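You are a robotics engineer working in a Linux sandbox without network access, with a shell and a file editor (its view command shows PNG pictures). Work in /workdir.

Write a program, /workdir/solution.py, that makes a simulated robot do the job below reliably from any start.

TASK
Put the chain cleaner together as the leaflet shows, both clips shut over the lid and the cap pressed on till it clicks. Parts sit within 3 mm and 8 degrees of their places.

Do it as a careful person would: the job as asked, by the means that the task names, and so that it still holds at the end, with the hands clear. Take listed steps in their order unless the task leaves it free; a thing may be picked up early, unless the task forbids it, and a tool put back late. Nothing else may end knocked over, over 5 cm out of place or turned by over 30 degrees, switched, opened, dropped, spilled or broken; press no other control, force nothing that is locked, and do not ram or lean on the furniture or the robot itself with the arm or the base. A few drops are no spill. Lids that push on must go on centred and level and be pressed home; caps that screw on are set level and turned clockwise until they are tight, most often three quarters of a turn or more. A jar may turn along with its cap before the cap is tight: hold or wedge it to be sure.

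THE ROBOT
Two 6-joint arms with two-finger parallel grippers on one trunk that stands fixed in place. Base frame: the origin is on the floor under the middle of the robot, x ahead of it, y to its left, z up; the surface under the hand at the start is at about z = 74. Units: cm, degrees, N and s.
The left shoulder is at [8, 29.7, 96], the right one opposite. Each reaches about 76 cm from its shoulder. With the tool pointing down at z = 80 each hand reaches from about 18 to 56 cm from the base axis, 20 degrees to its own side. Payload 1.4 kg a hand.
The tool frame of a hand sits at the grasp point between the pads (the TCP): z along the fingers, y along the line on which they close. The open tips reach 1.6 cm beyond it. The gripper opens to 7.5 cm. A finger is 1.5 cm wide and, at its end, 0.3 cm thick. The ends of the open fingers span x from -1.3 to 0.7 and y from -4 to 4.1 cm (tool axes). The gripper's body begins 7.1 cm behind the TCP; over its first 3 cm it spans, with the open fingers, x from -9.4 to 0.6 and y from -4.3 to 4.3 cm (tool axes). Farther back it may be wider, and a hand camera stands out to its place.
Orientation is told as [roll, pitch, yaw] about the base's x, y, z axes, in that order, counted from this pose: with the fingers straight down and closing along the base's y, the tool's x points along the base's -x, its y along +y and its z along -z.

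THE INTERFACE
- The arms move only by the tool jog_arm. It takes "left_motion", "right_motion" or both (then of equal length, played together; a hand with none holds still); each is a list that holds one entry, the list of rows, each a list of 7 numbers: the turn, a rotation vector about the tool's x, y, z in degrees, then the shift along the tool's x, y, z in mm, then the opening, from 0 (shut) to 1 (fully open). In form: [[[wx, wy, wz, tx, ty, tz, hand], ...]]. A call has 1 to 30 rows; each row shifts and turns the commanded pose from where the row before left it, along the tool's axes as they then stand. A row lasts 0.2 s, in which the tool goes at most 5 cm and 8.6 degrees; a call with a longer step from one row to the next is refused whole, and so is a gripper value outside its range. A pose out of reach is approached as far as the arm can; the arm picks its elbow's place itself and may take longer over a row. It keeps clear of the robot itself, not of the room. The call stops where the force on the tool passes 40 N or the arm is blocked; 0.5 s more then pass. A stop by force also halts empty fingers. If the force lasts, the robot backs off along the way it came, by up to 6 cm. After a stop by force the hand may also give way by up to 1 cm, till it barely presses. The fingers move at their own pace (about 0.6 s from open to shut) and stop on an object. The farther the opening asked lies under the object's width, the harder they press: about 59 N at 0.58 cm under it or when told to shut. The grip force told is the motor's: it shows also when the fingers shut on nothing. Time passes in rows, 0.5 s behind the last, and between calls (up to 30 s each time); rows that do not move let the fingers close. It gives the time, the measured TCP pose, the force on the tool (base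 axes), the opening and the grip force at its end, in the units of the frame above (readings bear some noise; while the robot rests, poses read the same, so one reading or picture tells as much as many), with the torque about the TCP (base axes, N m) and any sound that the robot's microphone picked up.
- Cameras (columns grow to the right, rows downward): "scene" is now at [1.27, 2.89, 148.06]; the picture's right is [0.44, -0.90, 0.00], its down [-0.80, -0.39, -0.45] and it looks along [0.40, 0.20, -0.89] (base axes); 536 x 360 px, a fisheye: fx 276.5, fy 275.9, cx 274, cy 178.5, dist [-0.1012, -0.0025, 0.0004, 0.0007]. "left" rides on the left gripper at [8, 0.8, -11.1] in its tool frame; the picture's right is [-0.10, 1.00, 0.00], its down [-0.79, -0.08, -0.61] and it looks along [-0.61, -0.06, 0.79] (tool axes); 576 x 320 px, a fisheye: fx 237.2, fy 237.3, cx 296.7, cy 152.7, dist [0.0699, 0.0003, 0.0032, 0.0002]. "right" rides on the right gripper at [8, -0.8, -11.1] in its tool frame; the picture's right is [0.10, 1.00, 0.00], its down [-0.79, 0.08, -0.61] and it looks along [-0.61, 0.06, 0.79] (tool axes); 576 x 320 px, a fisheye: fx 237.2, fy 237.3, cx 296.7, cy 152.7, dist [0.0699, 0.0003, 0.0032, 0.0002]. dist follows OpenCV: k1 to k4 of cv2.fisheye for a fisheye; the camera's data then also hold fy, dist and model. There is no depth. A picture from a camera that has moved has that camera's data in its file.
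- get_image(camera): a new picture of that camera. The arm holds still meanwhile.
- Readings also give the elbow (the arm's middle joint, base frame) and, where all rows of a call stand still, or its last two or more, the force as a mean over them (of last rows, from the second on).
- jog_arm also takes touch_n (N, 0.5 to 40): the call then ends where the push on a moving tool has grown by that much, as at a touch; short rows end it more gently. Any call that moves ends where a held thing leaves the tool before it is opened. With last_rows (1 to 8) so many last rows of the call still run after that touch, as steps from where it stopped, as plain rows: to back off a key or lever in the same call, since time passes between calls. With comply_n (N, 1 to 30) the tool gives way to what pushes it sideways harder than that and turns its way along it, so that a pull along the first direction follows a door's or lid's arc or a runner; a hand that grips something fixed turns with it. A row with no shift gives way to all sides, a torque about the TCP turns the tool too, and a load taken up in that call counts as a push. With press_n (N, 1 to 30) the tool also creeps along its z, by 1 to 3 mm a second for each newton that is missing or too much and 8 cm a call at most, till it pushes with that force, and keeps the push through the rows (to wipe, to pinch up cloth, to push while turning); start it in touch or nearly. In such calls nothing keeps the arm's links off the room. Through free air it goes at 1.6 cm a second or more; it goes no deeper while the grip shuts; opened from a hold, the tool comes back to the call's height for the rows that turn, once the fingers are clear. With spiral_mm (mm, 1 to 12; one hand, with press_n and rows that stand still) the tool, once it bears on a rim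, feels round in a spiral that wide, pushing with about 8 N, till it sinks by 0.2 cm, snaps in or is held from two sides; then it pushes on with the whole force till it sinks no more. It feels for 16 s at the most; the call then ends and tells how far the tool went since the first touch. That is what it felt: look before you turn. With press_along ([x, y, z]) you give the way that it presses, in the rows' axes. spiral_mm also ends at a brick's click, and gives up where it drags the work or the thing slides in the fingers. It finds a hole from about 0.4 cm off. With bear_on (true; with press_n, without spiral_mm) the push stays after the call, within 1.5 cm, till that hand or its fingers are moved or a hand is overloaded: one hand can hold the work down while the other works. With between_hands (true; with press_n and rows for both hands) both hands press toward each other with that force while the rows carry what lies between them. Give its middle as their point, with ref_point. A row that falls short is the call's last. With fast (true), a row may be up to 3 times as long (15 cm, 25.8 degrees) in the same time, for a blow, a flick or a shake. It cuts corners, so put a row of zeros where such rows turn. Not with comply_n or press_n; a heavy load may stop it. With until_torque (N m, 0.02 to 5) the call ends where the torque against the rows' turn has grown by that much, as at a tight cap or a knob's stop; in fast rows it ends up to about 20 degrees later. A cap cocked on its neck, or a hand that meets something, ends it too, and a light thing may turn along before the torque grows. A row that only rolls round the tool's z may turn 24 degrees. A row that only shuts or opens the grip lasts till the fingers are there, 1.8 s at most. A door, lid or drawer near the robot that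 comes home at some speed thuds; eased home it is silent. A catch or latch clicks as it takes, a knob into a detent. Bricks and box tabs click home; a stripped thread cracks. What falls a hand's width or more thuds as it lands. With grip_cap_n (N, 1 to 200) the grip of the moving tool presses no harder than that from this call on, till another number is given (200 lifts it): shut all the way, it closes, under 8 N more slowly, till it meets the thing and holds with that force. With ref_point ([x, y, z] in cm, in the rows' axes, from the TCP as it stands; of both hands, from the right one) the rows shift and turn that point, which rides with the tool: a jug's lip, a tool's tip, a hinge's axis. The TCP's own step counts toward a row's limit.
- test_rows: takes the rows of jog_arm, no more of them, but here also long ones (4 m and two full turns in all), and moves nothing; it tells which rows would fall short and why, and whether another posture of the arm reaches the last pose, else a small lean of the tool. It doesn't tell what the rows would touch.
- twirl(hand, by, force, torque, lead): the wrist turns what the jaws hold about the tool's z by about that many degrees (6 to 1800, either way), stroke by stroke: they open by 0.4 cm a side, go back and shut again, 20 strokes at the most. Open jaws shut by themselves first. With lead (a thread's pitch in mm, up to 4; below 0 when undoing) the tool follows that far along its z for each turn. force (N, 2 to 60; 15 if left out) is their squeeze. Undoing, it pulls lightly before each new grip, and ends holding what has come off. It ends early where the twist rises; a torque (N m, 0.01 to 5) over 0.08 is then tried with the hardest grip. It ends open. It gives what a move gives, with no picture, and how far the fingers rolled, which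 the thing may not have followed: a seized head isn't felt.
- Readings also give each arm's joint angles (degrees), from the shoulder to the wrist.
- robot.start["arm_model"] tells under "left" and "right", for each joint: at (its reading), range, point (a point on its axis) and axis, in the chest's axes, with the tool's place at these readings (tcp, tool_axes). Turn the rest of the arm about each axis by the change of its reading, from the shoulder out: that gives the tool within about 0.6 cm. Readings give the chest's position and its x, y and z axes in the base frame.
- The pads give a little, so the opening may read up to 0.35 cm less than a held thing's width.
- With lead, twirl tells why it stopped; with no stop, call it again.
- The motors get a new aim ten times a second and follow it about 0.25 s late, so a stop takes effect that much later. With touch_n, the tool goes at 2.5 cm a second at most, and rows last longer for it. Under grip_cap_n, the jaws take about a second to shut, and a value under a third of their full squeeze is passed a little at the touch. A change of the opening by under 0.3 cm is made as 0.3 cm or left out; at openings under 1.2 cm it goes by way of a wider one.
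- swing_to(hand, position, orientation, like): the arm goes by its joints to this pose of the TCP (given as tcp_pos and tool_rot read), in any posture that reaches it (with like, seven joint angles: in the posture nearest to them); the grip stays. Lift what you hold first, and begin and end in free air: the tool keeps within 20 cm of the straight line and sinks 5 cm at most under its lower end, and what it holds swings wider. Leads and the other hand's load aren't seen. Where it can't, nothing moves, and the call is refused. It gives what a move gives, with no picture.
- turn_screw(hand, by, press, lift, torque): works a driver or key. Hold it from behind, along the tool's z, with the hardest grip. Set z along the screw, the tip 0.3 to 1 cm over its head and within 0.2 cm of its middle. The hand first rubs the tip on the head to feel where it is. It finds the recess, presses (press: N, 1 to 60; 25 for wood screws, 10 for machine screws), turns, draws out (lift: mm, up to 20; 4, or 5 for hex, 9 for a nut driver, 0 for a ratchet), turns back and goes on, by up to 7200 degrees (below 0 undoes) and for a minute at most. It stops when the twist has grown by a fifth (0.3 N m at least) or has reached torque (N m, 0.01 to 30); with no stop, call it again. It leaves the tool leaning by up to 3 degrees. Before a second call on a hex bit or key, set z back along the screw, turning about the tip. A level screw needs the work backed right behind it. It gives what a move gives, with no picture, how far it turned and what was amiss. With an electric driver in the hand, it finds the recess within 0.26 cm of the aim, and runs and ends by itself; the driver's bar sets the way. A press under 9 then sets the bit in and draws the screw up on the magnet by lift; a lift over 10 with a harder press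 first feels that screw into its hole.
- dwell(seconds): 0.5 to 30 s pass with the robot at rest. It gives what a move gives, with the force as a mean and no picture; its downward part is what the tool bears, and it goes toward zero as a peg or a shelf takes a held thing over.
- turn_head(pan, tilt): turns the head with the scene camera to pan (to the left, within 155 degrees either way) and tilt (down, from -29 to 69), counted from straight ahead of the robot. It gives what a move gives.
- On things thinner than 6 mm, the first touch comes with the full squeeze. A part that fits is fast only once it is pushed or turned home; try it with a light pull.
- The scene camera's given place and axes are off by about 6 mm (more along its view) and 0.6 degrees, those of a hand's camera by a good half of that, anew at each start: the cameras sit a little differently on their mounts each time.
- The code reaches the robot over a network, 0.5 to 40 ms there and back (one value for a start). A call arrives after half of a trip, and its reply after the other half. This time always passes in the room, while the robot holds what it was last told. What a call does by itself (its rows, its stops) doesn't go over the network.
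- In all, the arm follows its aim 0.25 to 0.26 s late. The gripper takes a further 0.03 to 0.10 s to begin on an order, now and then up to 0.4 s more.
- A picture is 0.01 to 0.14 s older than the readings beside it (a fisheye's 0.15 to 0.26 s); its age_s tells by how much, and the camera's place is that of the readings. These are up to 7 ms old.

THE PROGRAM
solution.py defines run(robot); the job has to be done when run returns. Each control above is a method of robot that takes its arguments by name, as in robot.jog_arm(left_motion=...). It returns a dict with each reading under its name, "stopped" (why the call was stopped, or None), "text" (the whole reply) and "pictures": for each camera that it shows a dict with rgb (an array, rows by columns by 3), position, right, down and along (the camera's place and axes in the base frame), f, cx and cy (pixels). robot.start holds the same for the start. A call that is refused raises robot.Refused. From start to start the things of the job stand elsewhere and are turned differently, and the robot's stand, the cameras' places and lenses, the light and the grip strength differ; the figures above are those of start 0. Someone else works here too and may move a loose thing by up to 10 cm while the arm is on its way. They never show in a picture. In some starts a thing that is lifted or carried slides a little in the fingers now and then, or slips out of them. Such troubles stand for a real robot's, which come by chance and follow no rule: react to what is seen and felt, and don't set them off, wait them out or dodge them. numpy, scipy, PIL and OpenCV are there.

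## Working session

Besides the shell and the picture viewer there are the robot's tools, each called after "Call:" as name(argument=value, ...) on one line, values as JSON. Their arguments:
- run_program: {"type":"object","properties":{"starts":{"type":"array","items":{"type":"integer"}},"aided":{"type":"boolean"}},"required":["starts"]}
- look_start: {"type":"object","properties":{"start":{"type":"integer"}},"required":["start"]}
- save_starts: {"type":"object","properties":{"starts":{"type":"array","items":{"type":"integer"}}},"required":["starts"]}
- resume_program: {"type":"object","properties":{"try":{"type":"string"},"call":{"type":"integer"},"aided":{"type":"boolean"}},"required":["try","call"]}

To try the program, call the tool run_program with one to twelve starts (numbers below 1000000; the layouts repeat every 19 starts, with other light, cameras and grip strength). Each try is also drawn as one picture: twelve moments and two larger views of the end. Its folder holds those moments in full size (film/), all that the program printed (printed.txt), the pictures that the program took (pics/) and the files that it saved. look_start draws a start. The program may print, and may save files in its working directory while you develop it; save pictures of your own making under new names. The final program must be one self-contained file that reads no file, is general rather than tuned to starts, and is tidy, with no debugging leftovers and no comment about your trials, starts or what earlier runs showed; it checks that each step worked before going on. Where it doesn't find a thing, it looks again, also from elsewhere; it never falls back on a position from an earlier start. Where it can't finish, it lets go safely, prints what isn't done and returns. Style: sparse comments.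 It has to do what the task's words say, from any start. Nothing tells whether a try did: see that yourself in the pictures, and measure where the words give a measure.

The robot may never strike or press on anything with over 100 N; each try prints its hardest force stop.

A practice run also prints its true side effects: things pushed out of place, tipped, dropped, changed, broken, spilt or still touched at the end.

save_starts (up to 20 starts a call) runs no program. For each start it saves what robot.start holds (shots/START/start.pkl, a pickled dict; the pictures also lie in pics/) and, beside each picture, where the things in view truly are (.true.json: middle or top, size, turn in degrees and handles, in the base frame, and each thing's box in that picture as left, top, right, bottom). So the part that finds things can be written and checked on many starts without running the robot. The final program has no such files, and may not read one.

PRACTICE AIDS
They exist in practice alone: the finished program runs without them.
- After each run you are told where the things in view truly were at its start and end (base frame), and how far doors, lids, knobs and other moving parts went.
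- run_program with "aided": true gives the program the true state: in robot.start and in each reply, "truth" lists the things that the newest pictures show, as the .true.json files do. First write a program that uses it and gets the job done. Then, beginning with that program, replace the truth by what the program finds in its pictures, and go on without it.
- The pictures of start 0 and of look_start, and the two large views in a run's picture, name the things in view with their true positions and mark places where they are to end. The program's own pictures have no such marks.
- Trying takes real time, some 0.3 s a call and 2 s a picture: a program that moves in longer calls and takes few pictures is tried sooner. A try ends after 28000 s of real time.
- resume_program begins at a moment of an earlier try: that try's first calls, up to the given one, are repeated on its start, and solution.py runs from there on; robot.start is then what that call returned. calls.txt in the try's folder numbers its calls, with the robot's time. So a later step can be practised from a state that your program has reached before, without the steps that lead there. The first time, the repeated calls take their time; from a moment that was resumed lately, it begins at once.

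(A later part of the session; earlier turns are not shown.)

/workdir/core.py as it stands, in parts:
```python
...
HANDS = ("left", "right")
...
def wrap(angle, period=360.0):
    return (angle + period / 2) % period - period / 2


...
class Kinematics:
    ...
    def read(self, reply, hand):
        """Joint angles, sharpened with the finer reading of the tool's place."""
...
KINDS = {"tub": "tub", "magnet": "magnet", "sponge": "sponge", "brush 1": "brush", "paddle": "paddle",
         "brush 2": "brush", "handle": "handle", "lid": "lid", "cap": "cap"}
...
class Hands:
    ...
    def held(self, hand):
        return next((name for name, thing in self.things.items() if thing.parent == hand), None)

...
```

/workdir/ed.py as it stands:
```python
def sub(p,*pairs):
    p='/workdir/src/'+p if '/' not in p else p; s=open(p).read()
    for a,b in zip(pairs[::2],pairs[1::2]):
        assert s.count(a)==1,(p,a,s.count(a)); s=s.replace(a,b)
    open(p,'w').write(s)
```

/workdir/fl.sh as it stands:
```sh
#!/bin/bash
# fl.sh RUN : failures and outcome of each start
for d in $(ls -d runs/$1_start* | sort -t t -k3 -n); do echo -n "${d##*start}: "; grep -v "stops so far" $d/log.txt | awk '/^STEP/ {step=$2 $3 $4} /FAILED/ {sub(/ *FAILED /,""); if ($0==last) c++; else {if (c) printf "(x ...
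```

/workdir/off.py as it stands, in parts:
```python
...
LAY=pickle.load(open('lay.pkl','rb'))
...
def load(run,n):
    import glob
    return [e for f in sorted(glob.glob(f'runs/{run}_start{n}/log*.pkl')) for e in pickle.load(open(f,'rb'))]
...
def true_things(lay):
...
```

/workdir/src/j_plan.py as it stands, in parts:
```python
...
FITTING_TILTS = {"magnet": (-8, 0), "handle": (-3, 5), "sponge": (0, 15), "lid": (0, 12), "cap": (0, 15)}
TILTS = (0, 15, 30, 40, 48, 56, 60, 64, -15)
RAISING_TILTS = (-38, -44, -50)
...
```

```bash
cd /workdir && export OMP_NUM_THREADS=1 OPENBLAS_NUM_THREADS=1; cat > t72.py <<'E'
from off import *
import glob
# how were things moved by the other person?
for d in sorted(glob.glob('runs/03[789]_start*')+glob.glob('runs/04?_start*')):
    run,n=d[5:8],int(d.split('start')[1]); ref={k:v for k,v in true_things(LAY[n%19]).items()}; touched=set(); out=[]
    for e in load(run,n):
        if e[0]!='pic': continue
        for k,(p,T) in e[3]['things'].items():
            if p is not None: touched.add(KINDS[k])
        for k,t in true_things(e[4]).items():
            if KINDS[k] in touched: continue
            kk=min([x for x in ref if KINDS[x]==KINDS[k]],key=lambda x:np.linalg.norm(ref[x][0]-t[0]),default=None)
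            if kk and np.linalg.norm(ref[kk][0]-t[0])>1.5:
                out.append(f'{k}@{e[5]} {ref[kk][0][:2]}->{t[0][:2]} d={np.linalg.norm(ref[kk][0]-t[0]):.1f} turn={wrap(t[1]-ref[kk][1]):.0f} r={min(np.hypot(t[0][0]-6,t[0][1]-s) for s in (30,-30)):.0f}'); ref[kk]=t
    if out: print(run,n,*out,flush=True)
E
timeout 560 python3 t72.py
```

```text
037 24 brush 2@39 [39.  20.8]->[38.2 29.1] d=8.3 turn=19 r=32
037 28 paddle@14 [49.  -9.7]->[ 47.1 -15.3] d=5.9 turn=42 r=44
037 33 brush 2@41 [32.9 49.8]->[40.4 52. ] d=7.8 turn=80 r=41
038 22 magnet@69 [65.5 -9.4]->[ 67.1 -16.9] d=7.7 turn=7 r=62
038 39 tub@100 [41.3  4.5]->[42.  10.8] d=6.3 turn=1 r=41
039 40 tub@38 [47.9 12.6]->[42.4 14. ] d=5.7 turn=2 r=40
039 44 magnet@80 [28.5  5. ]->[34.3 -1.9] d=9.0 turn=-9 r=40
039 45 brush 2@155 [34.9 20.1]->[42.8 19.7] d=7.9 turn=2 r=38
039 47 lid@65 [68.9 -2.9]->[63.5 -6.7] d=6.6 turn=1 r=62
039 50 lid@87 [ 54.2 -27.7]->[ 53.8 -20.7] d=7.0 turn=0 r=49
040 51 cap@105 [39.7 -1. ]->[42.9  5.5] d=7.2 turn=-1 r=44
040 54 paddle@72 [57.8 25.4]->[49.  26.4] d=8.9 turn=-165 r=43
040 55 handle@37 [27.3 34.5]->[31.9 30.4] d=6.2 turn=3 r=26
040 56 tub@38 [43.2 18.4]->[36.9 23.9] d=8.4 turn=3 r=31
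040 58 brush 2@246 [40.5 27.7]->[42.  21.3] d=6.6 turn=-93 r=37
041 45 handle@116 [43.4 26.1]->[39.4 29.8] d=5.4 turn=8 r=33
041 60 magnet@69 [65.5 -9.4]->[63.8 -0.1] d=9.5 turn=-6 r=65
041 61 tub@33 [55.2 32. ]->[61.  39.9] d=9.8 turn=3 r=56
041 66 paddle@14 [49.  -9.7]->[ 48.7 -15. ] d=5.3 turn=-114 r=45
041 67 paddle@46 [27.8  7.8]->[26.5 -1.8] d=9.7 turn=14 r=35
041 68 magnet@83 [41.9 -1. ]->[44.7  4.3] d=6.0 turn=10 r=46
042 26 paddle@57 [37.5 42.9]->[45.1 42.7] d=7.6 turn=27 r=41 paddle@785 [45.1 42.7]->[43.8 46.7] d=4.2 turn=0 r=41
042 78 handle@19 [60.3  5.4]->[61.1 10.6] d=5.3 turn=9 r=58
```

```bash
cd /workdir && export OMP_NUM_THREADS=1 OPENBLAS_NUM_THREADS=1; python3 - <<'E'
from ed import sub
sub('src/j_plan.py','TILTS = (0, 15, 30, 40, 48, 56, 60, 64, -15)','TILTS = (0, 15, 30, 40, 46, 50, 56, 60, 64, -15)')
E
./build.sh; cat > t73.py <<'E'
from off import *
import glob,re,os
N=0
for d in sorted(glob.glob('runs/0[234]?_start*')):
    if not os.path.exists(d+'/log.txt'): continue
    txt=open(d+'/log.txt').read(); run,n=d[5:8],d.split('start')[1]
    if not n.isdigit() or 'STEP fit' not in txt: continue
    N+=1
    calls=[int(c) for c in re.findall(r'\[(\d+)\] jog_arm stopped[^\n]*held thing left',txt)]
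    if 'has slipped' in txt: print(run,n,'has slipped')
    if not calls: continue
    L=[e for e in load(run,int(n)) if e[0]=='pic']
    for c in calls:
        b=[e for e in L if e[5]<c][-1]; held=[k for k,(p,T) in b[3]['things'].items() if p in HANDS]
        if not held: print(run,n,c,'nothing held'); continue
        k=held[0]; first=next(e[5] for e in reversed(L) if e[5]<c and e[3]['things'][k][0] not in HANDS)
        before=true_things(b[4]).get(k); after=next((true_things(e[4]).get(k) for e in L if e[5]>c and k in true_things(e[4])),None)
        print(run,n,k,'calls since take',c-first,before,after,'DONE' if 'ALL DONE' in txt else 'FAIL')
print(N)
E
timeout 570 python3 t73.py
```

```text
Traceback (most recent call last):
  File "/workdir/t73.py", line 14, in <module>
    b=[e for e in L if e[5]<c][-1]; held=[k for k,(p,T) in b[3]['things'].items() if p in HANDS]
      ~~~~~~~~~~~~~~~~~~~~~~~~^^^^
IndexError: list index out of range
```

```bash
cd /workdir && export OMP_NUM_THREADS=1 OPENBLAS_NUM_THREADS=1; sed -i 's/    for c in calls:/    for c in calls if L else ():/' t73.py; timeout 570 python3 t73.py; grep -l "held thing left" runs/0[234]?_start*/log.txt | wc -l; df -h /workdir | tail -1
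```

```text
028 6 has slipped
033 5 48 nothing held
033 5 68 nothing held
033 5 94 nothing held
037 37 lid calls since take 8 (array([59.8,  1.9, 77.7]), -72.0, 2) (array([32.3, 13. , 78.5]), -43.0, 31) FAIL
038 26 sponge calls since take 58 (array([42.3, 25.3, 77.3]), 172.0, 0) (array([43.1, 12. , 78.9]), 120.0, 2) DONE
039 45 sponge calls since take 42 (array([40.1,  1.8, 77.2]), -39.0, 0) None FAIL
039 46 lid calls since take 5 (array([42.5, 41.9, 75.9]), -179.0, 0) (array([42.5, 41.9, 75.8]), -177.0, 0) DONE
040 48 tub calls since take 6 (array([31.1, 15.7, 79.3]), 59.0, 0) (array([30.4, 14.3, 76.4]), 57.0, 0) DONE
040 58 156 nothing held
041 60 lid calls since take 11 (array([56.3, -6.7, 77.4]), -110.0, 2) (array([50.6, -4.3, 75.8]), -116.0, 0) DONE
041 62 tub calls since take 4 (array([53.1,  7.5, 76.4]), 166.0, 0) (array([52.6,  7.8, 76.4]), 167.0, 0) DONE
042 78 lid calls since take 6 (array([34. ,  0.8, 78.3]), 1.0, 1) (array([39.6,  6.2, 75.8]), -13.0, 0) DONE
111
16
/dev/vda        252G   19G   63G  24% /
```

Call:
run_program(starts=[79,80,81,82,83,84,85,86,87,88,89,90], aided=true)

```text
start 79: the program ran to its end; ended at 991 s after 565 calls; force stops 0; side effects: none; picture: runs/043_start79/film.png
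truly, at the start (base frame, cm): blue cleaner tub middle [37.5, 17.3, 76.4], turned -92.0 degrees; round magnet middle [65.5, -9.4, 75.1], turned 43.0 degrees; yellow sponge middle [56.6, 7.1, 76.7], turned -147.0 degrees; brush wheel middle [53.7, 14.4, 75.6], turned -8.0 degrees; paddle wheel middle [63.5, 23.5, 75.6], turned -155.0 degrees; brush wheel middle [45.9, 9.5, 75.6], turned 25.0 degrees; clear cleaner lid middle [57.0, -5.8, 75.8], turned -109.0 degrees; black handle middle [54.7, 27.0, 75.1], turned -160.0 degrees; orange filler cap middle [28.0, 2.1, 74.6], turned -135.0 degrees; front orange clip middle [34.6, 16.5, 77.6], turned to 80.0 degrees (shut 0.0, open 80.0); twenty-one tooth sprocket middle [28.9, -19.6, 77.7], turned -107.0 degrees; back orange clip middle [42.6, 16.2, 77.6], turned to 80.0 degrees (shut 0.0, open 80.0); sixteen tooth sprocket middle [40.1, -19.4, 77.7], turned -119.0 degrees; nineteen tooth sprocket middle [28.5, -31.0, 77.7], turned -104.0 degrees; fifteen tooth sprocket middle [39.1, -29.4, 77.7], turned -83.0 degrees; thirteen tooth sprocket middle [49.5, -20.2, 77.7], turned -112.0 degrees
truly, at the end (base frame, cm): blue cleaner tub middle [35.3, 19.1, 76.4], turned -20.0 degrees; round magnet middle [39.7, 15.2, 75.5], turned 7.0 degrees; yellow sponge middle [41.5, 18.1, 77.1], turned 160.0 degrees; brush wheel middle [31.0, 21.8, 78.1], turned -20.0 degrees; paddle wheel middle [34.6, 20.5, 78.1], turned 160.0 degrees; brush wheel middle [38.3, 19.2, 78.1], turned -20.0 degrees; clear cleaner lid middle [35.7, 20.1, 80.0], turned -20.0 degrees; black handle middle [29.4, 15.3, 75.3], turned -20.0 degrees; orange filler cap middle [35.7, 20.1, 81.8], turned -110.0 degrees; seventeen tooth sprocket middle [28.3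, -41.2, 77.7], turned -68.0 degrees; blue spacer middle [27.3, -50.7, 77.1], turned -90.0 degrees; nineteen tooth sprocket middle [28.5, -31.0, 77.7], turned -104.0 degrees; blue spacer middle [33.7, -50.7, 77.1], turned -90.0 degrees; fourteen tooth sprocket middle [38.5, -39.6, 77.7], turned -74.0 degrees; blue spacer middle [40.1, -50.7, 77.1], turned -90.0 degrees; spacer board middle [33.7, -57.0, 75.7], turned -90.0 degrees
truly, parts that move: front orange clip turns from 0 (shut) to 80 (open) degrees: 80 at the start, -0 to 80.9 on the way, 0 at the end; back orange clip turns from 0 (shut) to 80 (open) degrees: 80 at the start, -0 to 80.7 on the way, 0 at the end

start 80: the program ran to its end; ended at 1198 s after 698 calls; force stops 0; side effects: none; picture: runs/043_start80/film.png
truly, at the start (base frame, cm): blue cleaner tub middle [55.2, 32.0, 76.4], turned -112.0 degrees; round magnet middle [43.4, 17.2, 75.1], turned -96.0 degrees; yellow sponge middle [38.6, 14.2, 76.7], turned 91.0 degrees; brush wheel middle [71.9, 46.9, 75.6], turned 99.0 degrees; paddle wheel middle [51.4, 11.8, 75.6], turned -33.0 degrees; brush wheel middle [37.2, 39.5, 75.6], turned 131.0 degrees; clear cleaner lid middle [60.8, 10.0, 75.8], turned 80.0 degrees; black handle middle [41.0, 32.0, 75.1], turned 94.0 degrees; orange filler cap middle [62.7, -5.1, 74.6], turned 130.0 degrees; twenty-one tooth sprocket middle [28.9, -9.6, 77.7], turned -107.0 degrees; sixteen tooth sprocket middle [40.1, -9.4, 77.7], turned -119.0 degrees; nineteen tooth sprocket middle [28.5, -21.0, 77.7], turned -104.0 degrees; fifteen tooth sprocket middle [39.1, -19.4, 77.7], turned -83.0 degrees; thirteen tooth sprocket middle [49.5, -10.2, 77.7], turned -112.0 degrees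; sprocket board middle [38.7, -20.0, 76.0], turned -90.0 degrees; twelve tooth sprocket middle [48.7, -19.8, 77.7], turned -121.0 degrees
truly, at the end (base frame, cm): blue cleaner tub middle [38.8, 22.3, 76.4], turned -11.0 degrees; round magnet middle [43.8, 19.1, 75.5], turned 177.0 degrees; yellow sponge middle [45.0, 22.2, 77.1], turned 168.0 degrees; brush wheel middle [41.8, 22.8, 78.1], turned -11.0 degrees; paddle wheel middle [37.9, 23.6, 78.1], turned -11.0 degrees; brush wheel middle [34.1, 24.3, 78.1], turned -11.0 degrees; clear cleaner lid middle [39.0, 23.4, 80.1], turned 169.0 degrees; black handle middle [33.5, 17.6, 75.3], turned -11.0 degrees; orange filler cap middle [39.0, 23.4, 81.8], turned -166.0 degrees; blue spacer middle [27.3, -40.7, 77.1], turned -90.0 degrees; blue spacer middle [33.7, -40.7, 77.1], turned -90.0 degrees; seventeen tooth sprocket middle [28.3, -31.2, 77.7], turned -68.0 degrees; spacer board middle [33.7, -47.0, 75.7], turned -90.0 degrees; blue spacer middle [40.1, -40.7, 77.1], turned -90.0 degrees; fourteen tooth sprocket middle [38.5, -29.6, 77.7], turned -74.0 degrees; nineteen tooth sprocket middle [28.5, -21.0, 77.7], turned -104.0 degrees
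truly, parts that move: front orange clip turns from 0 (shut) to 80 (open) degrees: 80 at the start, -0 to 81 on the way, 0 at the end; back orange clip turns from 0 (shut) to 80 (open) degrees: 80 at the start, -0 to 80.9 on the way, 0 at the end

start 81: the program ran to its end; ended at 1148 s after 681 calls; force stops 0; side effects: none; picture: runs/043_start81/film.png
truly, at the start (base frame, cm): blue cleaner tub middle [53.1, 7.5, 76.4], turned 166.0 degrees; round magnet middle [58.9, -11.3, 75.1], turned -148.0 degrees; yellow sponge middle [55.9, -2.5, 76.7], turned 148.0 degrees; brush wheel middle [45.5, -2.9, 75.6], turned -119.0 degrees; paddle wheel middle [39.8, 3.9, 75.6], turned -178.0 degrees; brush wheel middle [39.0, 20.8, 75.6], turned 177.0 degrees; clear cleaner lid middle [31.1, -9.4, 75.8], turned 53.0 degrees; black handle middle [48.8, 22.4, 75.1], turned -30.0 degrees; orange filler cap middle [40.9, 12.6, 74.6], turned -45.0 degrees; sixteen tooth sprocket middle [35.1, -24.4, 77.7], turned -119.0 degrees; twenty-one tooth sprocket middle [23.9, -24.6, 77.7], turned -107.0 degrees; thirteen tooth sprocket middle [44.5, -25.2, 77.7], turned -112.0 degrees; back orange clip middle [51.0, 2.7, 77.6], turned to 80.0 degrees (shut 0.0, open 80.0); front orange clip middle [52.9, 10.5, 77.6], turned to 80.0 degrees (shut 0.0, open 80.0); fifteen tooth sprocket middle [34.1, -34.4, 77.7], turned -83.0 degrees; sprocket board middle [33.7, -35.0, 76.0], turned -90.0 degrees
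truly, at the end (base frame, cm): blue cleaner tub middle [36.5, 29.0, 76.4], turned -2.0 degrees; round magnet middle [41.9, 26.7, 75.5], turned 153.0 degrees; yellow sponge middle [42.5, 30.0, 77.1], turned 178.0 degrees; brush wheel middle [39.3, 30.0, 78.1], turned 178.0 degrees; paddle wheel middle [35.4, 30.2, 78.1], turned 178.0 degrees; brush wheel middle [31.5, 30.3, 78.1], turned 178.0 degrees; clear cleaner lid middle [36.5, 30.1, 80.1], turned 178.0 degrees; black handle middle [32.0, 23.6, 75.3], turned -2.0 degrees; orange filler cap middle [36.5, 30.1, 81.8], turned -16.0 degrees; seventeen tooth sprocket middle [23.3, -46.2, 77.7], turned -68.0 degrees; nineteen tooth sprocket middle [23.5, -36.0, 77.7], turned -104.0 degrees; blue spacer middle [22.3, -55.7, 77.1], turned -90.0 degrees; fourteen tooth sprocket middle [33.5, -44.6, 77.7], turned -74.0 degrees; blue spacer middle [28.7, -55.7, 77.1], turned -90.0 degrees; fifteen tooth sprocket middle [34.1, -34.4, 77.7], turned -83.0 degrees; back orange clip middle [37.4, 32.8, 78.7], turned to 0.0 degrees (shut 0.0, open 80.0)
truly, parts that move: back orange clip turns from 0 (shut) to 80 (open) degrees: 80 at the start, -0 to 81.1 on the way, 0 at the end; front orange clip turns from 0 (shut) to 80 (open) degrees: 80 at the start, -0 to 81.7 on the way, 0 at the end

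start 82: the program ran to its end; ended at 1029 s after 596 calls; force stops 0; side effects: none; picture: runs/043_start82/film.png
truly, at the start (base frame, cm): blue cleaner tub middle [34.2, 16.2, 76.4], turned 18.0 degrees; round magnet middle [28.5, 5.0, 75.1], turned 82.0 degrees; yellow sponge middle [55.9, 1.6, 76.7], turned 162.0 degrees; brush wheel middle [58.7, 18.0, 75.6], turned -52.0 degrees; paddle wheel middle [45.2, 2.3, 75.6], turned -16.0 degrees; brush wheel middle [36.4, 30.8, 75.6], turned -4.0 degrees; clear cleaner lid middle [53.8, -7.3, 75.8], turned 0.0 degrees; black handle middle [45.6, 23.3, 75.1], turned -3.0 degrees; orange filler cap middle [36.4, 7.6, 74.6], turned -137.0 degrees; back orange clip middle [33.5, 21.3, 77.6], turned to 80.0 degrees (shut 0.0, open 80.0); front orange clip middle [35.9, 13.7, 77.6], turned to 80.0 degrees (shut 0.0, open 80.0); sixteen tooth sprocket middle [35.1, -24.4, 77.7], turned -119.0 degrees; twenty-one tooth sprocket middle [23.9, -24.6, 77.7], turned -107.0 degrees; thirteen tooth sprocket middle [44.5, -25.2, 77.7], turned -112.0 degrees; scrap tray middle [47.2, 40.8, 75.1], turned -90.0 degrees; fifteen tooth sprocket middle [34.1, -34.4, 77.7], turned -83.0 degrees
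truly, at the end (base frame, cm): blue cleaner tub middle [34.7, 18.5, 76.4], turned -21.0 degrees; round magnet middle [39.1, 14.6, 75.5], turned 15.0 degrees; yellow sponge middle [40.7, 17.5, 77.1], turned 159.0 degrees; brush wheel middle [30.4, 21.3, 78.1], turned -21.0 degrees; paddle wheel middle [34.0, 19.9, 78.1], turned 159.0 degrees; brush wheel middle [37.7, 18.5, 78.1], turned -21.0 degrees; clear cleaner lid middle [35.1, 19.6, 80.0], turned 159.0 degrees; black handle middle [28.7, 14.8, 75.3], turned -21.0 degrees; orange filler cap middle [35.1, 19.6, 81.8], turned -125.0 degrees; seventeen tooth sprocket middle [23.3, -46.2, 77.7], turned -68.0 degrees; nineteen tooth sprocket middle [23.5, -36.0, 77.7], turned -104.0 degrees; blue spacer middle [22.3, -55.7, 77.1], turned -90.0 degrees; fourteen tooth sprocket middle [33.5, -44.6, 77.7], turned -74.0 degrees; blue spacer middle [28.7, -55.7, 77.1], turned -90.0 degrees; fifteen tooth sprocket middle [34.1, -34.4, 77.7], turned -83.0 degrees; blue spacer middle [35.1, -55.7, 77.1], turned -90.0 degrees
truly, parts that move: back orange clip turns from 0 (shut) to 80 (open) degrees: 80 at the start, 0 to 81 on the way, 0 at the end; front orange clip turns from 0 (shut) to 80 (open) degrees: 80 at the start, -0 to 81 on the way, 0 at the end

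start 83: the program ran to its end; ended at 1068 s after 634 calls; force stops 0; side effects: none; picture: runs/043_start83/film.png
truly, at the start (base frame, cm): blue cleaner tub middle [45.2, 4.7, 76.4], turned 102.0 degrees; round magnet middle [39.9, 15.4, 75.1], turned -165.0 degrees; yellow sponge middle [41.0, -8.0, 76.7], turned 75.0 degrees; brush wheel middle [26.4, 12.1, 75.6], turned -150.0 degrees; paddle wheel middle [37.5, 42.9, 75.6], turned 81.0 degrees; brush wheel middle [34.9, 20.1, 75.6], turned -96.0 degrees; clear cleaner lid middle [59.2, 10.5, 75.8], turned -21.0 degrees; black handle middle [43.4, 26.1, 75.1], turned 96.0 degrees; orange filler cap middle [67.7, 3.4, 74.6], turned -136.0 degrees; back orange clip middle [40.0, 4.5, 77.6], turned to 80.0 degrees (shut 0.0, open 80.0); front orange clip middle [47.8, 6.1, 77.6], turned to 80.0 degrees (shut 0.0, open 80.0); scrap tray middle [25.7, 41.0, 75.1], turned -45.0 degrees; new seal middle [17.1, 44.7, 74.5], turned -45.0 degrees; twenty-one tooth sprocket middle [55.5, -21.7, 77.7], turned -62.0 degrees; worn seal middle [22.8, 50.3, 74.5], turned -45.0 degrees; leaflet middle [68.3, 32.2, 87.3], turned -37.0 degrees
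truly, at the end (base frame, cm): blue cleaner tub middle [36.2, 25.4, 76.4], turned -7.0 degrees; round magnet middle [41.4, 22.6, 75.5], turned 127.0 degrees; yellow sponge middle [42.4, 25.7, 77.1], turned 173.0 degrees; brush wheel middle [31.5, 27.1, 78.1], turned 173.0 degrees; paddle wheel middle [35.3, 26.7, 78.1], turned -7.0 degrees; brush wheel middle [39.1, 26.2, 78.1], turned -7.0 degrees; clear cleaner lid middle [36.4, 26.5, 80.0], turned -7.0 degrees; black handle middle [31.3, 20.4, 75.3], turned -7.0 degrees; orange filler cap middle [36.4, 26.5, 81.8], turned -81.0 degrees; worn seal middle [22.8, 50.3, 74.5], turned -45.0 degrees; scrap tray middle [25.7, 41.0, 75.1], turned -45.0 degrees; back orange clip middle [37.6, 29.1, 78.7], turned to 0.0 degrees (shut 0.0, open 80.0); leaflet middle [29.7, 72.9, 87.3], turned -45.0 degrees; front orange clip middle [36.9, 23.7, 78.7], turned to 0.0 degrees (shut 0.0, open 80.0)
truly, parts that move: back orange clip turns from 0 (shut) to 80 (open) degrees: 80 at the start, -0 to 80.8 on the way, 0 at the end; front orange clip turns from 0 (shut) to 80 (open) degrees: 80 at the start, -0 to 81 on the way, 0 at the end

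start 84: the program ran to its end; ended at 1138 s after 665 calls; force stops 0; side effects: none; picture: runs/043_start84/film.png
truly, at the start (base frame, cm): blue cleaner tub middle [43.7, 22.6, 76.4], turned 37.0 degrees; round magnet middle [48.9, 37.8, 75.1], turned 29.0 degrees; yellow sponge middle [31.4, 20.9, 76.7], turned -167.0 degrees; brush wheel middle [36.6, 42.3, 75.6], turned -109.0 degrees; paddle wheel middle [60.0, 34.0, 75.6], turned 136.0 degrees; brush wheel middle [61.9, 23.0, 75.6], turned 24.0 degrees; clear cleaner lid middle [54.5, 5.5, 75.8], turned 83.0 degrees; black handle middle [58.2, 16.9, 75.1], turned -93.0 degrees; orange filler cap middle [63.6, 8.7, 74.6], turned -144.0 degrees; twenty-one tooth sprocket middle [28.9, -9.6, 77.7], turned -107.0 degrees; back orange clip middle [41.3, 27.2, 77.6], turned to 80.0 degrees (shut 0.0, open 80.0); sixteen tooth sprocket middle [40.1, -9.4, 77.7], turned -119.0 degrees; nineteen tooth sprocket middle [28.5, -21.0, 77.7], turned -104.0 degrees; front orange clip middle [46.1, 20.8, 77.6], turned to 80.0 degrees (shut 0.0, open 80.0); fifteen tooth sprocket middle [39.1, -19.4, 77.7], turned -83.0 degrees; thirteen tooth sprocket middle [49.5, -10.2, 77.7], turned -112.0 degrees
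truly, at the end (base frame, cm): blue cleaner tub middle [34.0, 17.8, 76.4], turned -22.0 degrees; round magnet middle [38.3, 13.7, 75.5], turned -40.0 degrees; yellow sponge middle [40.1, 16.4, 77.1], turned 158.0 degrees; brush wheel middle [37.0, 17.7, 78.1], turned -112.0 degrees; paddle wheel middle [33.4, 19.2, 78.1], turned 158.0 degrees; brush wheel middle [29.8, 20.6, 78.1], turned -22.0 degrees; clear cleaner lid middle [34.4, 18.8, 80.0], turned 158.0 degrees; black handle middle [28.0, 14.2, 75.3], turned -22.0 degrees; orange filler cap middle [34.4, 18.8, 81.8], turned -169.0 degrees; blue spacer middle [27.3, -40.7, 77.1], turned -90.0 degrees; blue spacer middle [33.7, -40.7, 77.1], turned -90.0 degrees; seventeen tooth sprocket middle [28.3, -31.2, 77.7], turned -68.0 degrees; spacer board middle [33.7, -47.0, 75.7], turned -90.0 degrees; blue spacer middle [40.1, -40.7, 77.1], turned -90.0 degrees; fourteen tooth sprocket middle [38.5, -29.6, 77.7], turned -74.0 degrees; nineteen tooth sprocket middle [28.5, -21.0, 77.7], turned -104.0 degrees
truly, parts that move: back orange clip turns from 0 (shut) to 80 (open) degrees: 80 at the start, -0 to 80.9 on the way, 0 at the end; front orange clip turns from 0 (shut) to 80 (open) degrees: 80 at the start, -0 to 81 on the way, 0 at the end

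start 85: the program ran to its end; ended at 922 s after 530 calls; force stops 0; side effects: none; picture: runs/043_start85/film.png
truly, at the start (base frame, cm): blue cleaner tub middle [49.6, 12.7, 76.4], turned 2.0 degrees; round magnet middle [57.0, -6.3, 75.1], turned -21.0 degrees; yellow sponge middle [39.0, 22.1, 76.7], turned -114.0 degrees; brush wheel middle [69.7, 25.5, 75.6], turned -2.0 degrees; paddle wheel middle [49.0, -9.7, 75.6], turned 146.0 degrees; brush wheel middle [65.7, 12.4, 75.6], turned 68.0 degrees; clear cleaner lid middle [68.9, -2.9, 75.8], turned -94.0 degrees; black handle middle [49.6, 29.9, 75.1], turned -98.0 degrees; orange filler cap middle [60.7, -18.0, 74.6], turned -96.0 degrees; twenty-one tooth sprocket middle [33.9, -24.6, 77.7], turned -107.0 degrees; sixteen tooth sprocket middle [45.1, -24.4, 77.7], turned -119.0 degrees; nineteen tooth sprocket middle [33.5, -36.0, 77.7], turned -104.0 degrees; fifteen tooth sprocket middle [44.1, -34.4, 77.7], turned -83.0 degrees; thirteen tooth sprocket middle [54.5, -25.2, 77.7], turned -112.0 degrees; sprocket board middle [43.7, -35.0, 76.0], turned -90.0 degrees; front orange clip middle [50.5, 9.8, 77.6], turned to 80.0 degrees (shut 0.0, open 80.0)
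truly, at the end (base frame, cm): blue cleaner tub middle [37.5, 12.8, 76.4], turned -28.0 degrees; round magnet middle [41.3, 8.3, 75.5], turned 7.0 degrees; yellow sponge middle [43.4, 10.8, 77.1], turned 152.0 degrees; brush wheel middle [40.4, 12.5, 78.1], turned -28.0 degrees; paddle wheel middle [37.0, 14.3, 78.1], turned 152.0 degrees; brush wheel middle [33.6, 16.1, 78.1], turned 152.0 degrees; clear cleaner lid middle [68.9, -2.9, 75.8], turned -94.0 degrees; black handle middle [31.1, 9.8, 75.3], turned -28.0 degrees; orange filler cap middle [60.7, -18.0, 74.6], turned -96.0 degrees; seventeen tooth sprocket middle [33.3, -46.2, 77.7], turned -68.0 degrees; nineteen tooth sprocket middle [33.5, -36.0, 77.7], turned -104.0 degrees; blue spacer middle [32.3, -55.7, 77.1], turned -90.0 degrees; blue spacer middle [38.7, -55.7, 77.1], turned -90.0 degrees; fourteen tooth sprocket middle [43.5, -44.6, 77.7], turned -74.0 degrees; twenty-one tooth sprocket middle [33.9, -24.6, 77.7], turned -107.0 degrees; fifteen tooth sprocket middle [44.1, -34.4, 77.7], turned -83.0 degrees
truly, parts that move: front orange clip turns from 0 (shut) to 80 (open) degrees: 80 at the start, 80 to 80.3 on the way, 80.3 at the end; back orange clip turns from 0 (shut) to 80 (open) degrees: 80 at the start, 80 to 80.3 on the way, 80.3 at the end

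start 86: the program ran to its end; ended at 1215 s after 759 calls; force stops 0; side effects: none; picture: runs/043_start86/film.png
truly, at the start (base frame, cm): blue cleaner tub middle [52.5, 25.9, 76.4], turned 153.0 degrees; round magnet middle [49.9, 13.2, 75.1], turned 53.0 degrees; yellow sponge middle [41.6, -4.2, 76.7], turned 53.0 degrees; brush wheel middle [44.6, 10.3, 75.6], turned 7.0 degrees; paddle wheel middle [27.8, 7.8, 75.6], turned -83.0 degrees; brush wheel middle [60.3, 4.8, 75.6], turned -97.0 degrees; clear cleaner lid middle [70.2, 8.2, 75.8], turned -41.0 degrees; black handle middle [37.9, 30.2, 75.1], turned 153.0 degrees; orange filler cap middle [46.9, -13.3, 74.6], turned -49.0 degrees; back orange clip middle [49.4, 21.8, 77.6], turned to 80.0 degrees (shut 0.0, open 80.0); twenty-one tooth sprocket middle [55.5, -21.7, 77.7], turned -62.0 degrees; scrap tray middle [25.7, 41.0, 75.1], turned -45.0 degrees; front orange clip middle [53.0, 28.9, 77.6], turned to 80.0 degrees (shut 0.0, open 80.0); sixteen tooth sprocket middle [63.3, -13.6, 77.7], turned -74.0 degrees; new seal middle [17.1, 44.7, 74.5], turned -45.0 degrees; nineteen tooth sprocket middle [63.3, -30.0, 77.7], turned -59.0 degrees
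truly, at the end (base frame, cm): blue cleaner tub middle [33.9, 18.3, 76.4], turned -24.0 degrees; round magnet middle [38.0, 14.2, 75.5], turned -116.0 degrees; yellow sponge middle [40.0, 16.9, 77.1], turned -24.0 degrees; brush wheel middle [36.8, 18.2, 78.1], turned -24.0 degrees; paddle wheel middle [33.3, 19.7, 78.1], turned -23.0 degrees; brush wheel middle [29.8, 21.3, 78.1], turned 157.0 degrees; clear cleaner lid middle [34.3, 19.4, 80.0], turned -24.0 degrees; black handle middle [27.7, 14.9, 75.3], turned -24.0 degrees; orange filler cap middle [34.3, 19.4, 81.8], turned -26.0 degrees; worn seal middle [22.8, 50.3, 74.5], turned -45.0 degrees; scrap tray middle [25.7, 41.0, 75.1], turned -45.0 degrees; leaflet middle [29.7, 72.9, 87.3], turned -45.0 degrees; back orange clip middle [36.2, 21.5, 78.7], turned to 0.0 degrees (shut 0.0, open 80.0); front orange clip middle [34.0, 16.5, 78.7], turned to 0.0 degrees (shut 0.0, open 80.0)
truly, parts that move: back orange clip turns from 0 (shut) to 80 (open) degrees: 80 at the start, -0 to 81.1 on the way, 0 at the end; front orange clip turns from 0 (shut) to 80 (open) degrees: 80 at the start, -0 to 81.1 on the way, 0 at the end

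start 87: the program ran to its end; ended at 1066 s after 701 calls; force stops 0; side effects: none; picture: runs/043_start87/film.png
truly, at the start (base frame, cm): blue cleaner tub middle [51.0, 8.8, 76.4], turned 80.0 degrees; round magnet middle [41.9, -1.0, 75.1], turned -62.0 degrees; yellow sponge middle [30.5, 14.1, 76.7], turned 75.0 degrees; brush wheel middle [39.6, 28.6, 75.6], turned 177.0 degrees; paddle wheel middle [62.5, 15.7, 75.6], turned 162.0 degrees; brush wheel middle [57.6, -9.8, 75.6], turned -15.0 degrees; clear cleaner lid middle [37.1, -12.0, 75.8], turned 14.0 degrees; black handle middle [47.3, 28.8, 75.1], turned -149.0 degrees; orange filler cap middle [48.3, -13.6, 74.6], turned -113.0 degrees; back orange clip middle [46.1, 10.5, 77.6], turned to 80.0 degrees (shut 0.0, open 80.0); sixteen tooth sprocket middle [35.1, -24.4, 77.7], turned -119.0 degrees; twenty-one tooth sprocket middle [23.9, -24.6, 77.7], turned -107.0 degrees; thirteen tooth sprocket middle [44.5, -25.2, 77.7], turned -112.0 degrees; front orange clip middle [54.0, 9.2, 77.6], turned to 80.0 degrees (shut 0.0, open 80.0); fifteen tooth sprocket middle [34.1, -34.4, 77.7], turned -83.0 degrees; nineteen tooth sprocket middle [23.5, -36.0, 77.7], turned -104.0 degrees
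truly, at the end (base frame, cm): blue cleaner tub middle [35.0, 17.1, 76.4], turned -23.0 degrees; round magnet middle [39.3, 13.0, 75.5], turned 158.0 degrees; yellow sponge middle [41.2, 15.9, 77.1], turned 157.0 degrees; brush wheel middle [38.0, 17.1, 78.1], turned 157.0 degrees; paddle wheel middle [34.5, 18.6, 78.1], turned 157.0 degrees; brush wheel middle [30.9, 20.2, 78.1], turned -23.0 degrees; clear cleaner lid middle [35.5, 18.2, 80.0], turned -23.0 degrees; black handle middle [28.9, 13.7, 75.3], turned -23.0 degrees; orange filler cap middle [35.5, 18.2, 81.8], turned -42.0 degrees; seventeen tooth sprocket middle [23.3, -46.2, 77.7], turned -68.0 degrees; nineteen tooth sprocket middle [23.5, -36.0, 77.7], turned -104.0 degrees; blue spacer middle [22.3, -55.7, 77.1], turned -90.0 degrees; fourteen tooth sprocket middle [33.5, -44.6, 77.7], turned -74.0 degrees; blue spacer middle [28.7, -55.7, 77.1], turned -90.0 degrees; fifteen tooth sprocket middle [34.1, -34.4, 77.7], turned -83.0 degrees; blue spacer middle [35.1, -55.7, 77.1], turned -90.0 degrees
truly, parts that move: back orange clip turns from 0 (shut) to 80 (open) degrees: 80 at the start, -0 to 80.8 on the way, 0 at the end; front orange clip turns from 0 (shut) to 80 (open) degrees: 80 at the start, -0 to 80.9 on the way, 0 at the end

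start 88: the program ran to its end; ended at 1101 s after 657 calls; force stops 0; side effects: none; picture: runs/043_start88/film.png
truly, at the start (base frame, cm): blue cleaner tub middle [47.9, -5.1, 76.4], turned -97.0 degrees; round magnet middle [45.6, -16.3, 75.1], turned 14.0 degrees; yellow sponge middle [56.0, 0.0, 76.7], turned -42.0 degrees; brush wheel middle [29.5, -3.6, 75.6], turned -150.0 degrees; paddle wheel middle [47.9, 15.0, 75.6], turned -22.0 degrees; brush wheel middle [38.2, 2.0, 75.6], turned 122.0 degrees; clear cleaner lid middle [54.2, -27.7, 75.8], turned -99.0 degrees; black handle middle [54.4, 14.8, 75.1], turned 6.0 degrees; orange filler cap middle [44.9, -22.5, 74.6], turned 19.0 degrees; sixteen tooth sprocket middle [35.1, -39.4, 77.7], turned -119.0 degrees; twenty-one tooth sprocket middle [23.9, -39.6, 77.7], turned -107.0 degrees; front orange clip middle [45.0, -5.6, 77.6], turned to 80.0 degrees (shut 0.0, open 80.0); thirteen tooth sprocket middle [44.5, -40.2, 77.7], turned -112.0 degrees; new seal middle [43.7, 34.5, 74.5], turned -90.0 degrees; back orange clip middle [52.9, -6.5, 77.6], turned to 80.0 degrees (shut 0.0, open 80.0); fifteen tooth sprocket middle [34.1, -49.4, 77.7], turned -83.0 degrees
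truly, at the end (base frame, cm): blue cleaner tub middle [35.7, 15.7, 76.4], turned -24.0 degrees; round magnet middle [39.8, 11.5, 75.5], turned -102.0 degrees; yellow sponge middle [41.8, 14.3, 77.1], turned -24.0 degrees; brush wheel middle [38.7, 15.6, 78.1], turned 156.0 degrees; paddle wheel middle [35.1, 17.2, 78.1], turned -24.0 degrees; brush wheel middle [31.5, 18.7, 78.1], turned 156.0 degrees; clear cleaner lid middle [36.1, 16.7, 80.0], turned 156.0 degrees; black handle middle [29.5, 12.3, 75.3], turned -24.0 degrees; orange filler cap middle [36.1, 16.7, 81.8], turned 53.0 degrees; twenty-one tooth sprocket middle [23.9, -39.6, 77.7], turned -107.0 degrees; nineteen tooth sprocket middle [23.5, -51.0, 77.7], turned -104.0 degrees; fifteen tooth sprocket middle [34.1, -49.4, 77.7], turned -83.0 degrees; sixteen tooth sprocket middle [35.1, -39.4, 77.7], turned -119.0 degrees; seventeen tooth sprocket middle [23.3, -61.2, 77.7], turned -68.0 degrees; sprocket board middle [33.7, -50.0, 76.0], turned -90.0 degrees; fourteen tooth sprocket middle [33.5, -59.6, 77.7], turned -74.0 degrees
truly, parts that move: front orange clip turns from 0 (shut) to 80 (open) degrees: 80 at the start, -0 to 81 on the way, 0 at the end; back orange clip turns from 0 (shut) to 80 (open) degrees: 80 at the start, -0 to 80.8 on the way, 0 at the end

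start 89: the program ran to its end; ended at 1200 s after 680 calls; force stops 0; side effects: none; picture: runs/043_start89/film.png
truly, at the start (base frame, cm): blue cleaner tub middle [44.1, 18.9, 76.4], turned 97.0 degrees; yellow sponge middle [46.1, -9.6, 76.7], turned 161.0 degrees; brush wheel middle [62.5, 38.3, 75.6], turned 162.0 degrees; paddle wheel middle [62.2, 21.3, 75.6], turned 86.0 degrees; brush wheel middle [45.8, -0.6, 75.6], turned -149.0 degrees; clear cleaner lid middle [55.1, -2.8, 75.8], turned 97.0 degrees; black handle middle [52.7, 28.0, 75.1], turned -4.0 degrees; orange filler cap middle [39.7, -1.0, 74.6], turned -141.0 degrees; back orange clip middle [38.9, 19.1, 77.6], turned to 80.0 degrees (shut 0.0, open 80.0); twenty-one tooth sprocket middle [28.9, -19.6, 77.7], turned -107.0 degrees; sixteen tooth sprocket middle [40.1, -19.4, 77.7], turned -119.0 degrees; front orange clip middle [46.8, 20.1, 77.6], turned to 80.0 degrees (shut 0.0, open 80.0); thirteen tooth sprocket middle [49.5, -20.2, 77.7], turned -112.0 degrees; fifteen tooth sprocket middle [39.1, -29.4, 77.7], turned -83.0 degrees; nineteen tooth sprocket middle [28.5, -31.0, 77.7], turned -104.0 degrees; sprocket board middle [38.7, -30.0, 76.0], turned -90.0 degrees
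truly, at the end (base frame, cm): blue cleaner tub middle [36.6, 17.8, 76.4], turned -20.0 degrees; round magnet middle [41.1, 13.9, 75.5], turned 146.0 degrees; yellow sponge middle [42.6, 16.8, 77.1], turned 160.0 degrees; brush wheel middle [32.3, 20.6, 78.1], turned 160.0 degrees; paddle wheel middle [36.0, 19.2, 78.1], turned -20.0 degrees; brush wheel middle [39.6, 17.9, 78.1], turned 160.0 degrees; clear cleaner lid middle [37.0, 18.9, 80.0], turned 160.0 degrees; black handle middle [30.7, 14.1, 75.3], turned -20.0 degrees; orange filler cap middle [37.0, 18.9, 81.8], turned -126.0 degrees; seventeen tooth sprocket middle [28.3, -41.2, 77.7], turned -68.0 degrees; blue spacer middle [27.3, -50.7, 77.1], turned -90.0 degrees; blue spacer middle [33.7, -50.7, 77.1], turned -90.0 degrees; nineteen tooth sprocket middle [28.5, -31.0, 77.7], turned -104.0 degrees; fourteen tooth sprocket middle [38.5, -39.6, 77.7], turned -74.0 degrees; blue spacer middle [40.1, -50.7, 77.1], turned -90.0 degrees; spacer board middle [33.7, -57.0, 75.7], turned -90.0 degrees
truly, parts that move: back orange clip turns from 0 (shut) to 80 (open) degrees: 80 at the start, -0 to 81.4 on the way, 0 at the end; front orange clip turns from 0 (shut) to 80 (open) degrees: 80 at the start, -0 to 81.4 on the way, 0 at the end

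start 90: the program ran to its end; ended at 1496 s after 922 calls; force stops 0; side effects: none; picture: runs/043_start90/film.png
truly, at the start (base frame, cm): blue cleaner tub middle [44.8, 26.8, 76.4], turned -179.0 degrees; round magnet middle [48.1, 13.3, 75.1], turned 70.0 degrees; yellow sponge middle [30.2, 20.7, 76.7], turned 32.0 degrees; brush wheel middle [35.1, 37.1, 75.6], turned 31.0 degrees; paddle wheel middle [52.4, 38.8, 75.6], turned 22.0 degrees; brush wheel middle [32.9, 49.8, 75.6], turned -43.0 degrees; clear cleaner lid middle [59.0, 8.3, 75.8], turned 72.0 degrees; black handle middle [55.1, 47.5, 75.1], turned -35.0 degrees; orange filler cap middle [45.0, 38.5, 74.6], turned -167.0 degrees; twenty-one tooth sprocket middle [23.9, -4.6, 77.7], turned -107.0 degrees; sixteen tooth sprocket middle [35.1, -4.4, 77.7], turned -119.0 degrees; front orange clip middle [43.8, 29.6, 77.6], turned to 80.0 degrees (shut 0.0, open 80.0); fifteen tooth sprocket middle [34.1, -14.4, 77.7], turned -83.0 degrees; nineteen tooth sprocket middle [23.5, -16.0, 77.7], turned -104.0 degrees; thirteen tooth sprocket middle [44.5, -5.2, 77.7], turned -112.0 degrees; sprocket board middle [33.7, -15.0, 76.0], turned -90.0 degrees
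truly, at the end (base frame, cm): blue cleaner tub middle [37.8, 18.1, 76.4], turned -23.0 degrees; round magnet middle [42.0, 14.0, 75.5], turned -70.0 degrees; yellow sponge middle [44.0, 16.7, 77.1], turned -23.0 degrees; brush wheel middle [33.7, 21.1, 78.1], turned -23.0 degrees; paddle wheel middle [37.3, 19.6, 78.1], turned 157.0 degrees; brush wheel middle [40.8, 18.1, 78.1], turned -23.0 degrees; clear cleaner lid middle [38.3, 19.2, 80.0], turned 157.0 degrees; black handle middle [31.8, 14.7, 75.3], turned -23.0 degrees; orange filler cap middle [38.3, 19.2, 81.8], turned 154.0 degrees; blue spacer middle [22.3, -35.7, 77.1], turned -90.0 degrees; blue spacer middle [28.7, -35.7, 77.1], turned -90.0 degrees; spacer board middle [28.7, -42.0, 75.7], turned -90.0 degrees; seventeen tooth sprocket middle [23.3, -26.2, 77.7], turned -68.0 degrees; blue spacer middle [35.1, -35.7, 77.1], turned -90.0 degrees; fourteen tooth sprocket middle [33.5, -24.6, 77.7], turned -74.0 degrees; back orange clip middle [40.1, 21.3, 78.7], turned to 0.0 degrees (shut 0.0, open 80.0)
truly, parts that move: front orange clip turns from 0 (shut) to 80 (open) degrees: 80 at the start, -0 to 83 on the way, 0 at the end; back orange clip turns from 0 (shut) to 80 (open) degrees: 80 at the start, -0 to 82.9 on the way, 0 at the end
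```

```bash
cd /workdir; ./fl.sh 043; grep -c leant runs/043_start*/log.txt | grep -v :0; grep VERDICT runs/043_start84/log.txt | sed 's/array//g'; grep -v "stops so far\|checkpoint\|  view\|  route" runs/043_start85/log.txt | grep "lid" | cut -c1-130 | head -50
```

```text
79:  | ALL DONE | cpu 141 wall 1171 calls 565
80: ; brush 1 has moved; brush 1 is not in fingers; brush 1 has moved | ALL DONE | cpu 160 wall 1368 calls 698
81:  | ALL DONE | cpu 146 wall 1335 calls 681
82: ; left arm stopped: stopped in row 7 (left hand): held thing left tool; commanded pose is now measured one | ALL DONE | cpu 139 wall 1231 calls 596
83:  | ALL DONE | cpu 153 wall 1268 calls 634
84:  | ALL DONE | cpu 153 wall 1325 calls 649
85: ; lid is out of reach(x9) | NOT DONE ['lid', 'back clip', 'front clip', 'cap'] lid i | cpu 175 wall 1029 calls 530
86: ; brush 1 jams; left arm stopped: stopped in row 8 (left hand): held thing left tool; commanded pose is now measured one | ALL DONE | cpu 178 wall 1415 calls 759
87:  | ALL DONE | cpu 155 wall 1255 calls 701
88:  | ALL DONE | cpu 158 wall 1260 calls 633
89:  | ALL DONE | cpu 163 wall 1376 calls 680
90: ; paddle does not sit right; paddle jams; paddle has moved | ALL DONE | cpu 204 wall 1755 calls 922
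VERDICT (([34. , 17.8, 76.4]), -22.0, 0) magnet (([ 0.2, -0.2,  0.5]), 0) sponge (([ 0.7, -1.1,  0.5]), 0) brush 1 (([ 0.6, -0.8, -0. ]), 60) paddle (([ 0.2, -0.3, -0. ]), 30) brush 2 (([ 0.2, -0.7, -0. ]), 90) handle (([ 0.3,  0.3, -0.5]), 2) lid (([-0. , -0.2, -1. ]), 0) cap (([-0. , -0.2, -1.5]), 0)
      identify lid [70.2 -1.8] 118 0.48 0.79 
      identify lid [68.2 -3.2] 85 0.5 1.48 
      [25] l tub 0.92 magnet 0.57 brush 1 0.73 lid 0.88 err [-5.6  3.1 -0. ] -0.8
      [56] r magnet 0.92 lid 0.97 cap 0.89 err [-9.4 -1.9 -0.1] 0.0
      [58] l tub 0.61 magnet 0.81 brush 1 0.84 paddle 0.48 brush 2 0.82 lid 0.90 cap 0.71 err [-7.2 -4.4  0. ] -0.9
STEP fit ('lid',) 0
    LOST lid
  FAILED the lid is out of reach
STEP fit ('lid',) 1
      identify lid [68.  -3.6] 88 0.94 1.91 
    LOST lid
  FAILED the lid is out of reach
STEP fit ('lid',) 2
      identify lid [67.7 -3.4] 88 0.74 1.7 
    LOST lid
  FAILED the lid is out of reach
STEP fit ('lid',) 3
      identify lid [68.1 -3.3] 88 0.88 1.85 
    LOST lid
  FAILED the lid is out of reach
STEP fit ('lid',) 4
      identify lid [67.8 -3.1] 88 0.72 1.71 
    LOST lid
  FAILED the lid is out of reach
STEP fit ('lid',) 5
      identify lid [67.9 -3.5] 85 0.61 1.58 
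      identify lid [ 67.9 -34.8] 92 0.45 0.87 
    LOST lid
  FAILED the lid is out of reach
STEP fit ('lid',) 6
      identify lid [68.1 -3.5] 88 0.65 1.62 
    LOST lid
  FAILED the lid is out of reach
STEP fit ('lid',) 7
      identify lid [67.9 -3.6] 88 0.89 1.88 
    LOST lid
  FAILED the lid is out of reach
STEP fit ('lid',) 8
      identify lid [67.7 -4.3] 85 0.68 1.63 
    LOST lid
  FAILED the lid is out of reach
NOT DONE ['lid', 'back clip', 'front clip', 'cap'] the lid is out of reach
VERDICT (array([37.5, 12.8, 76.4]), -28.0, 0) magnet (array([-0.3, -0.2,  0.5]), 0) sponge (array([ 0.4, -1. ,  0.5]), 0) brush 1 
```

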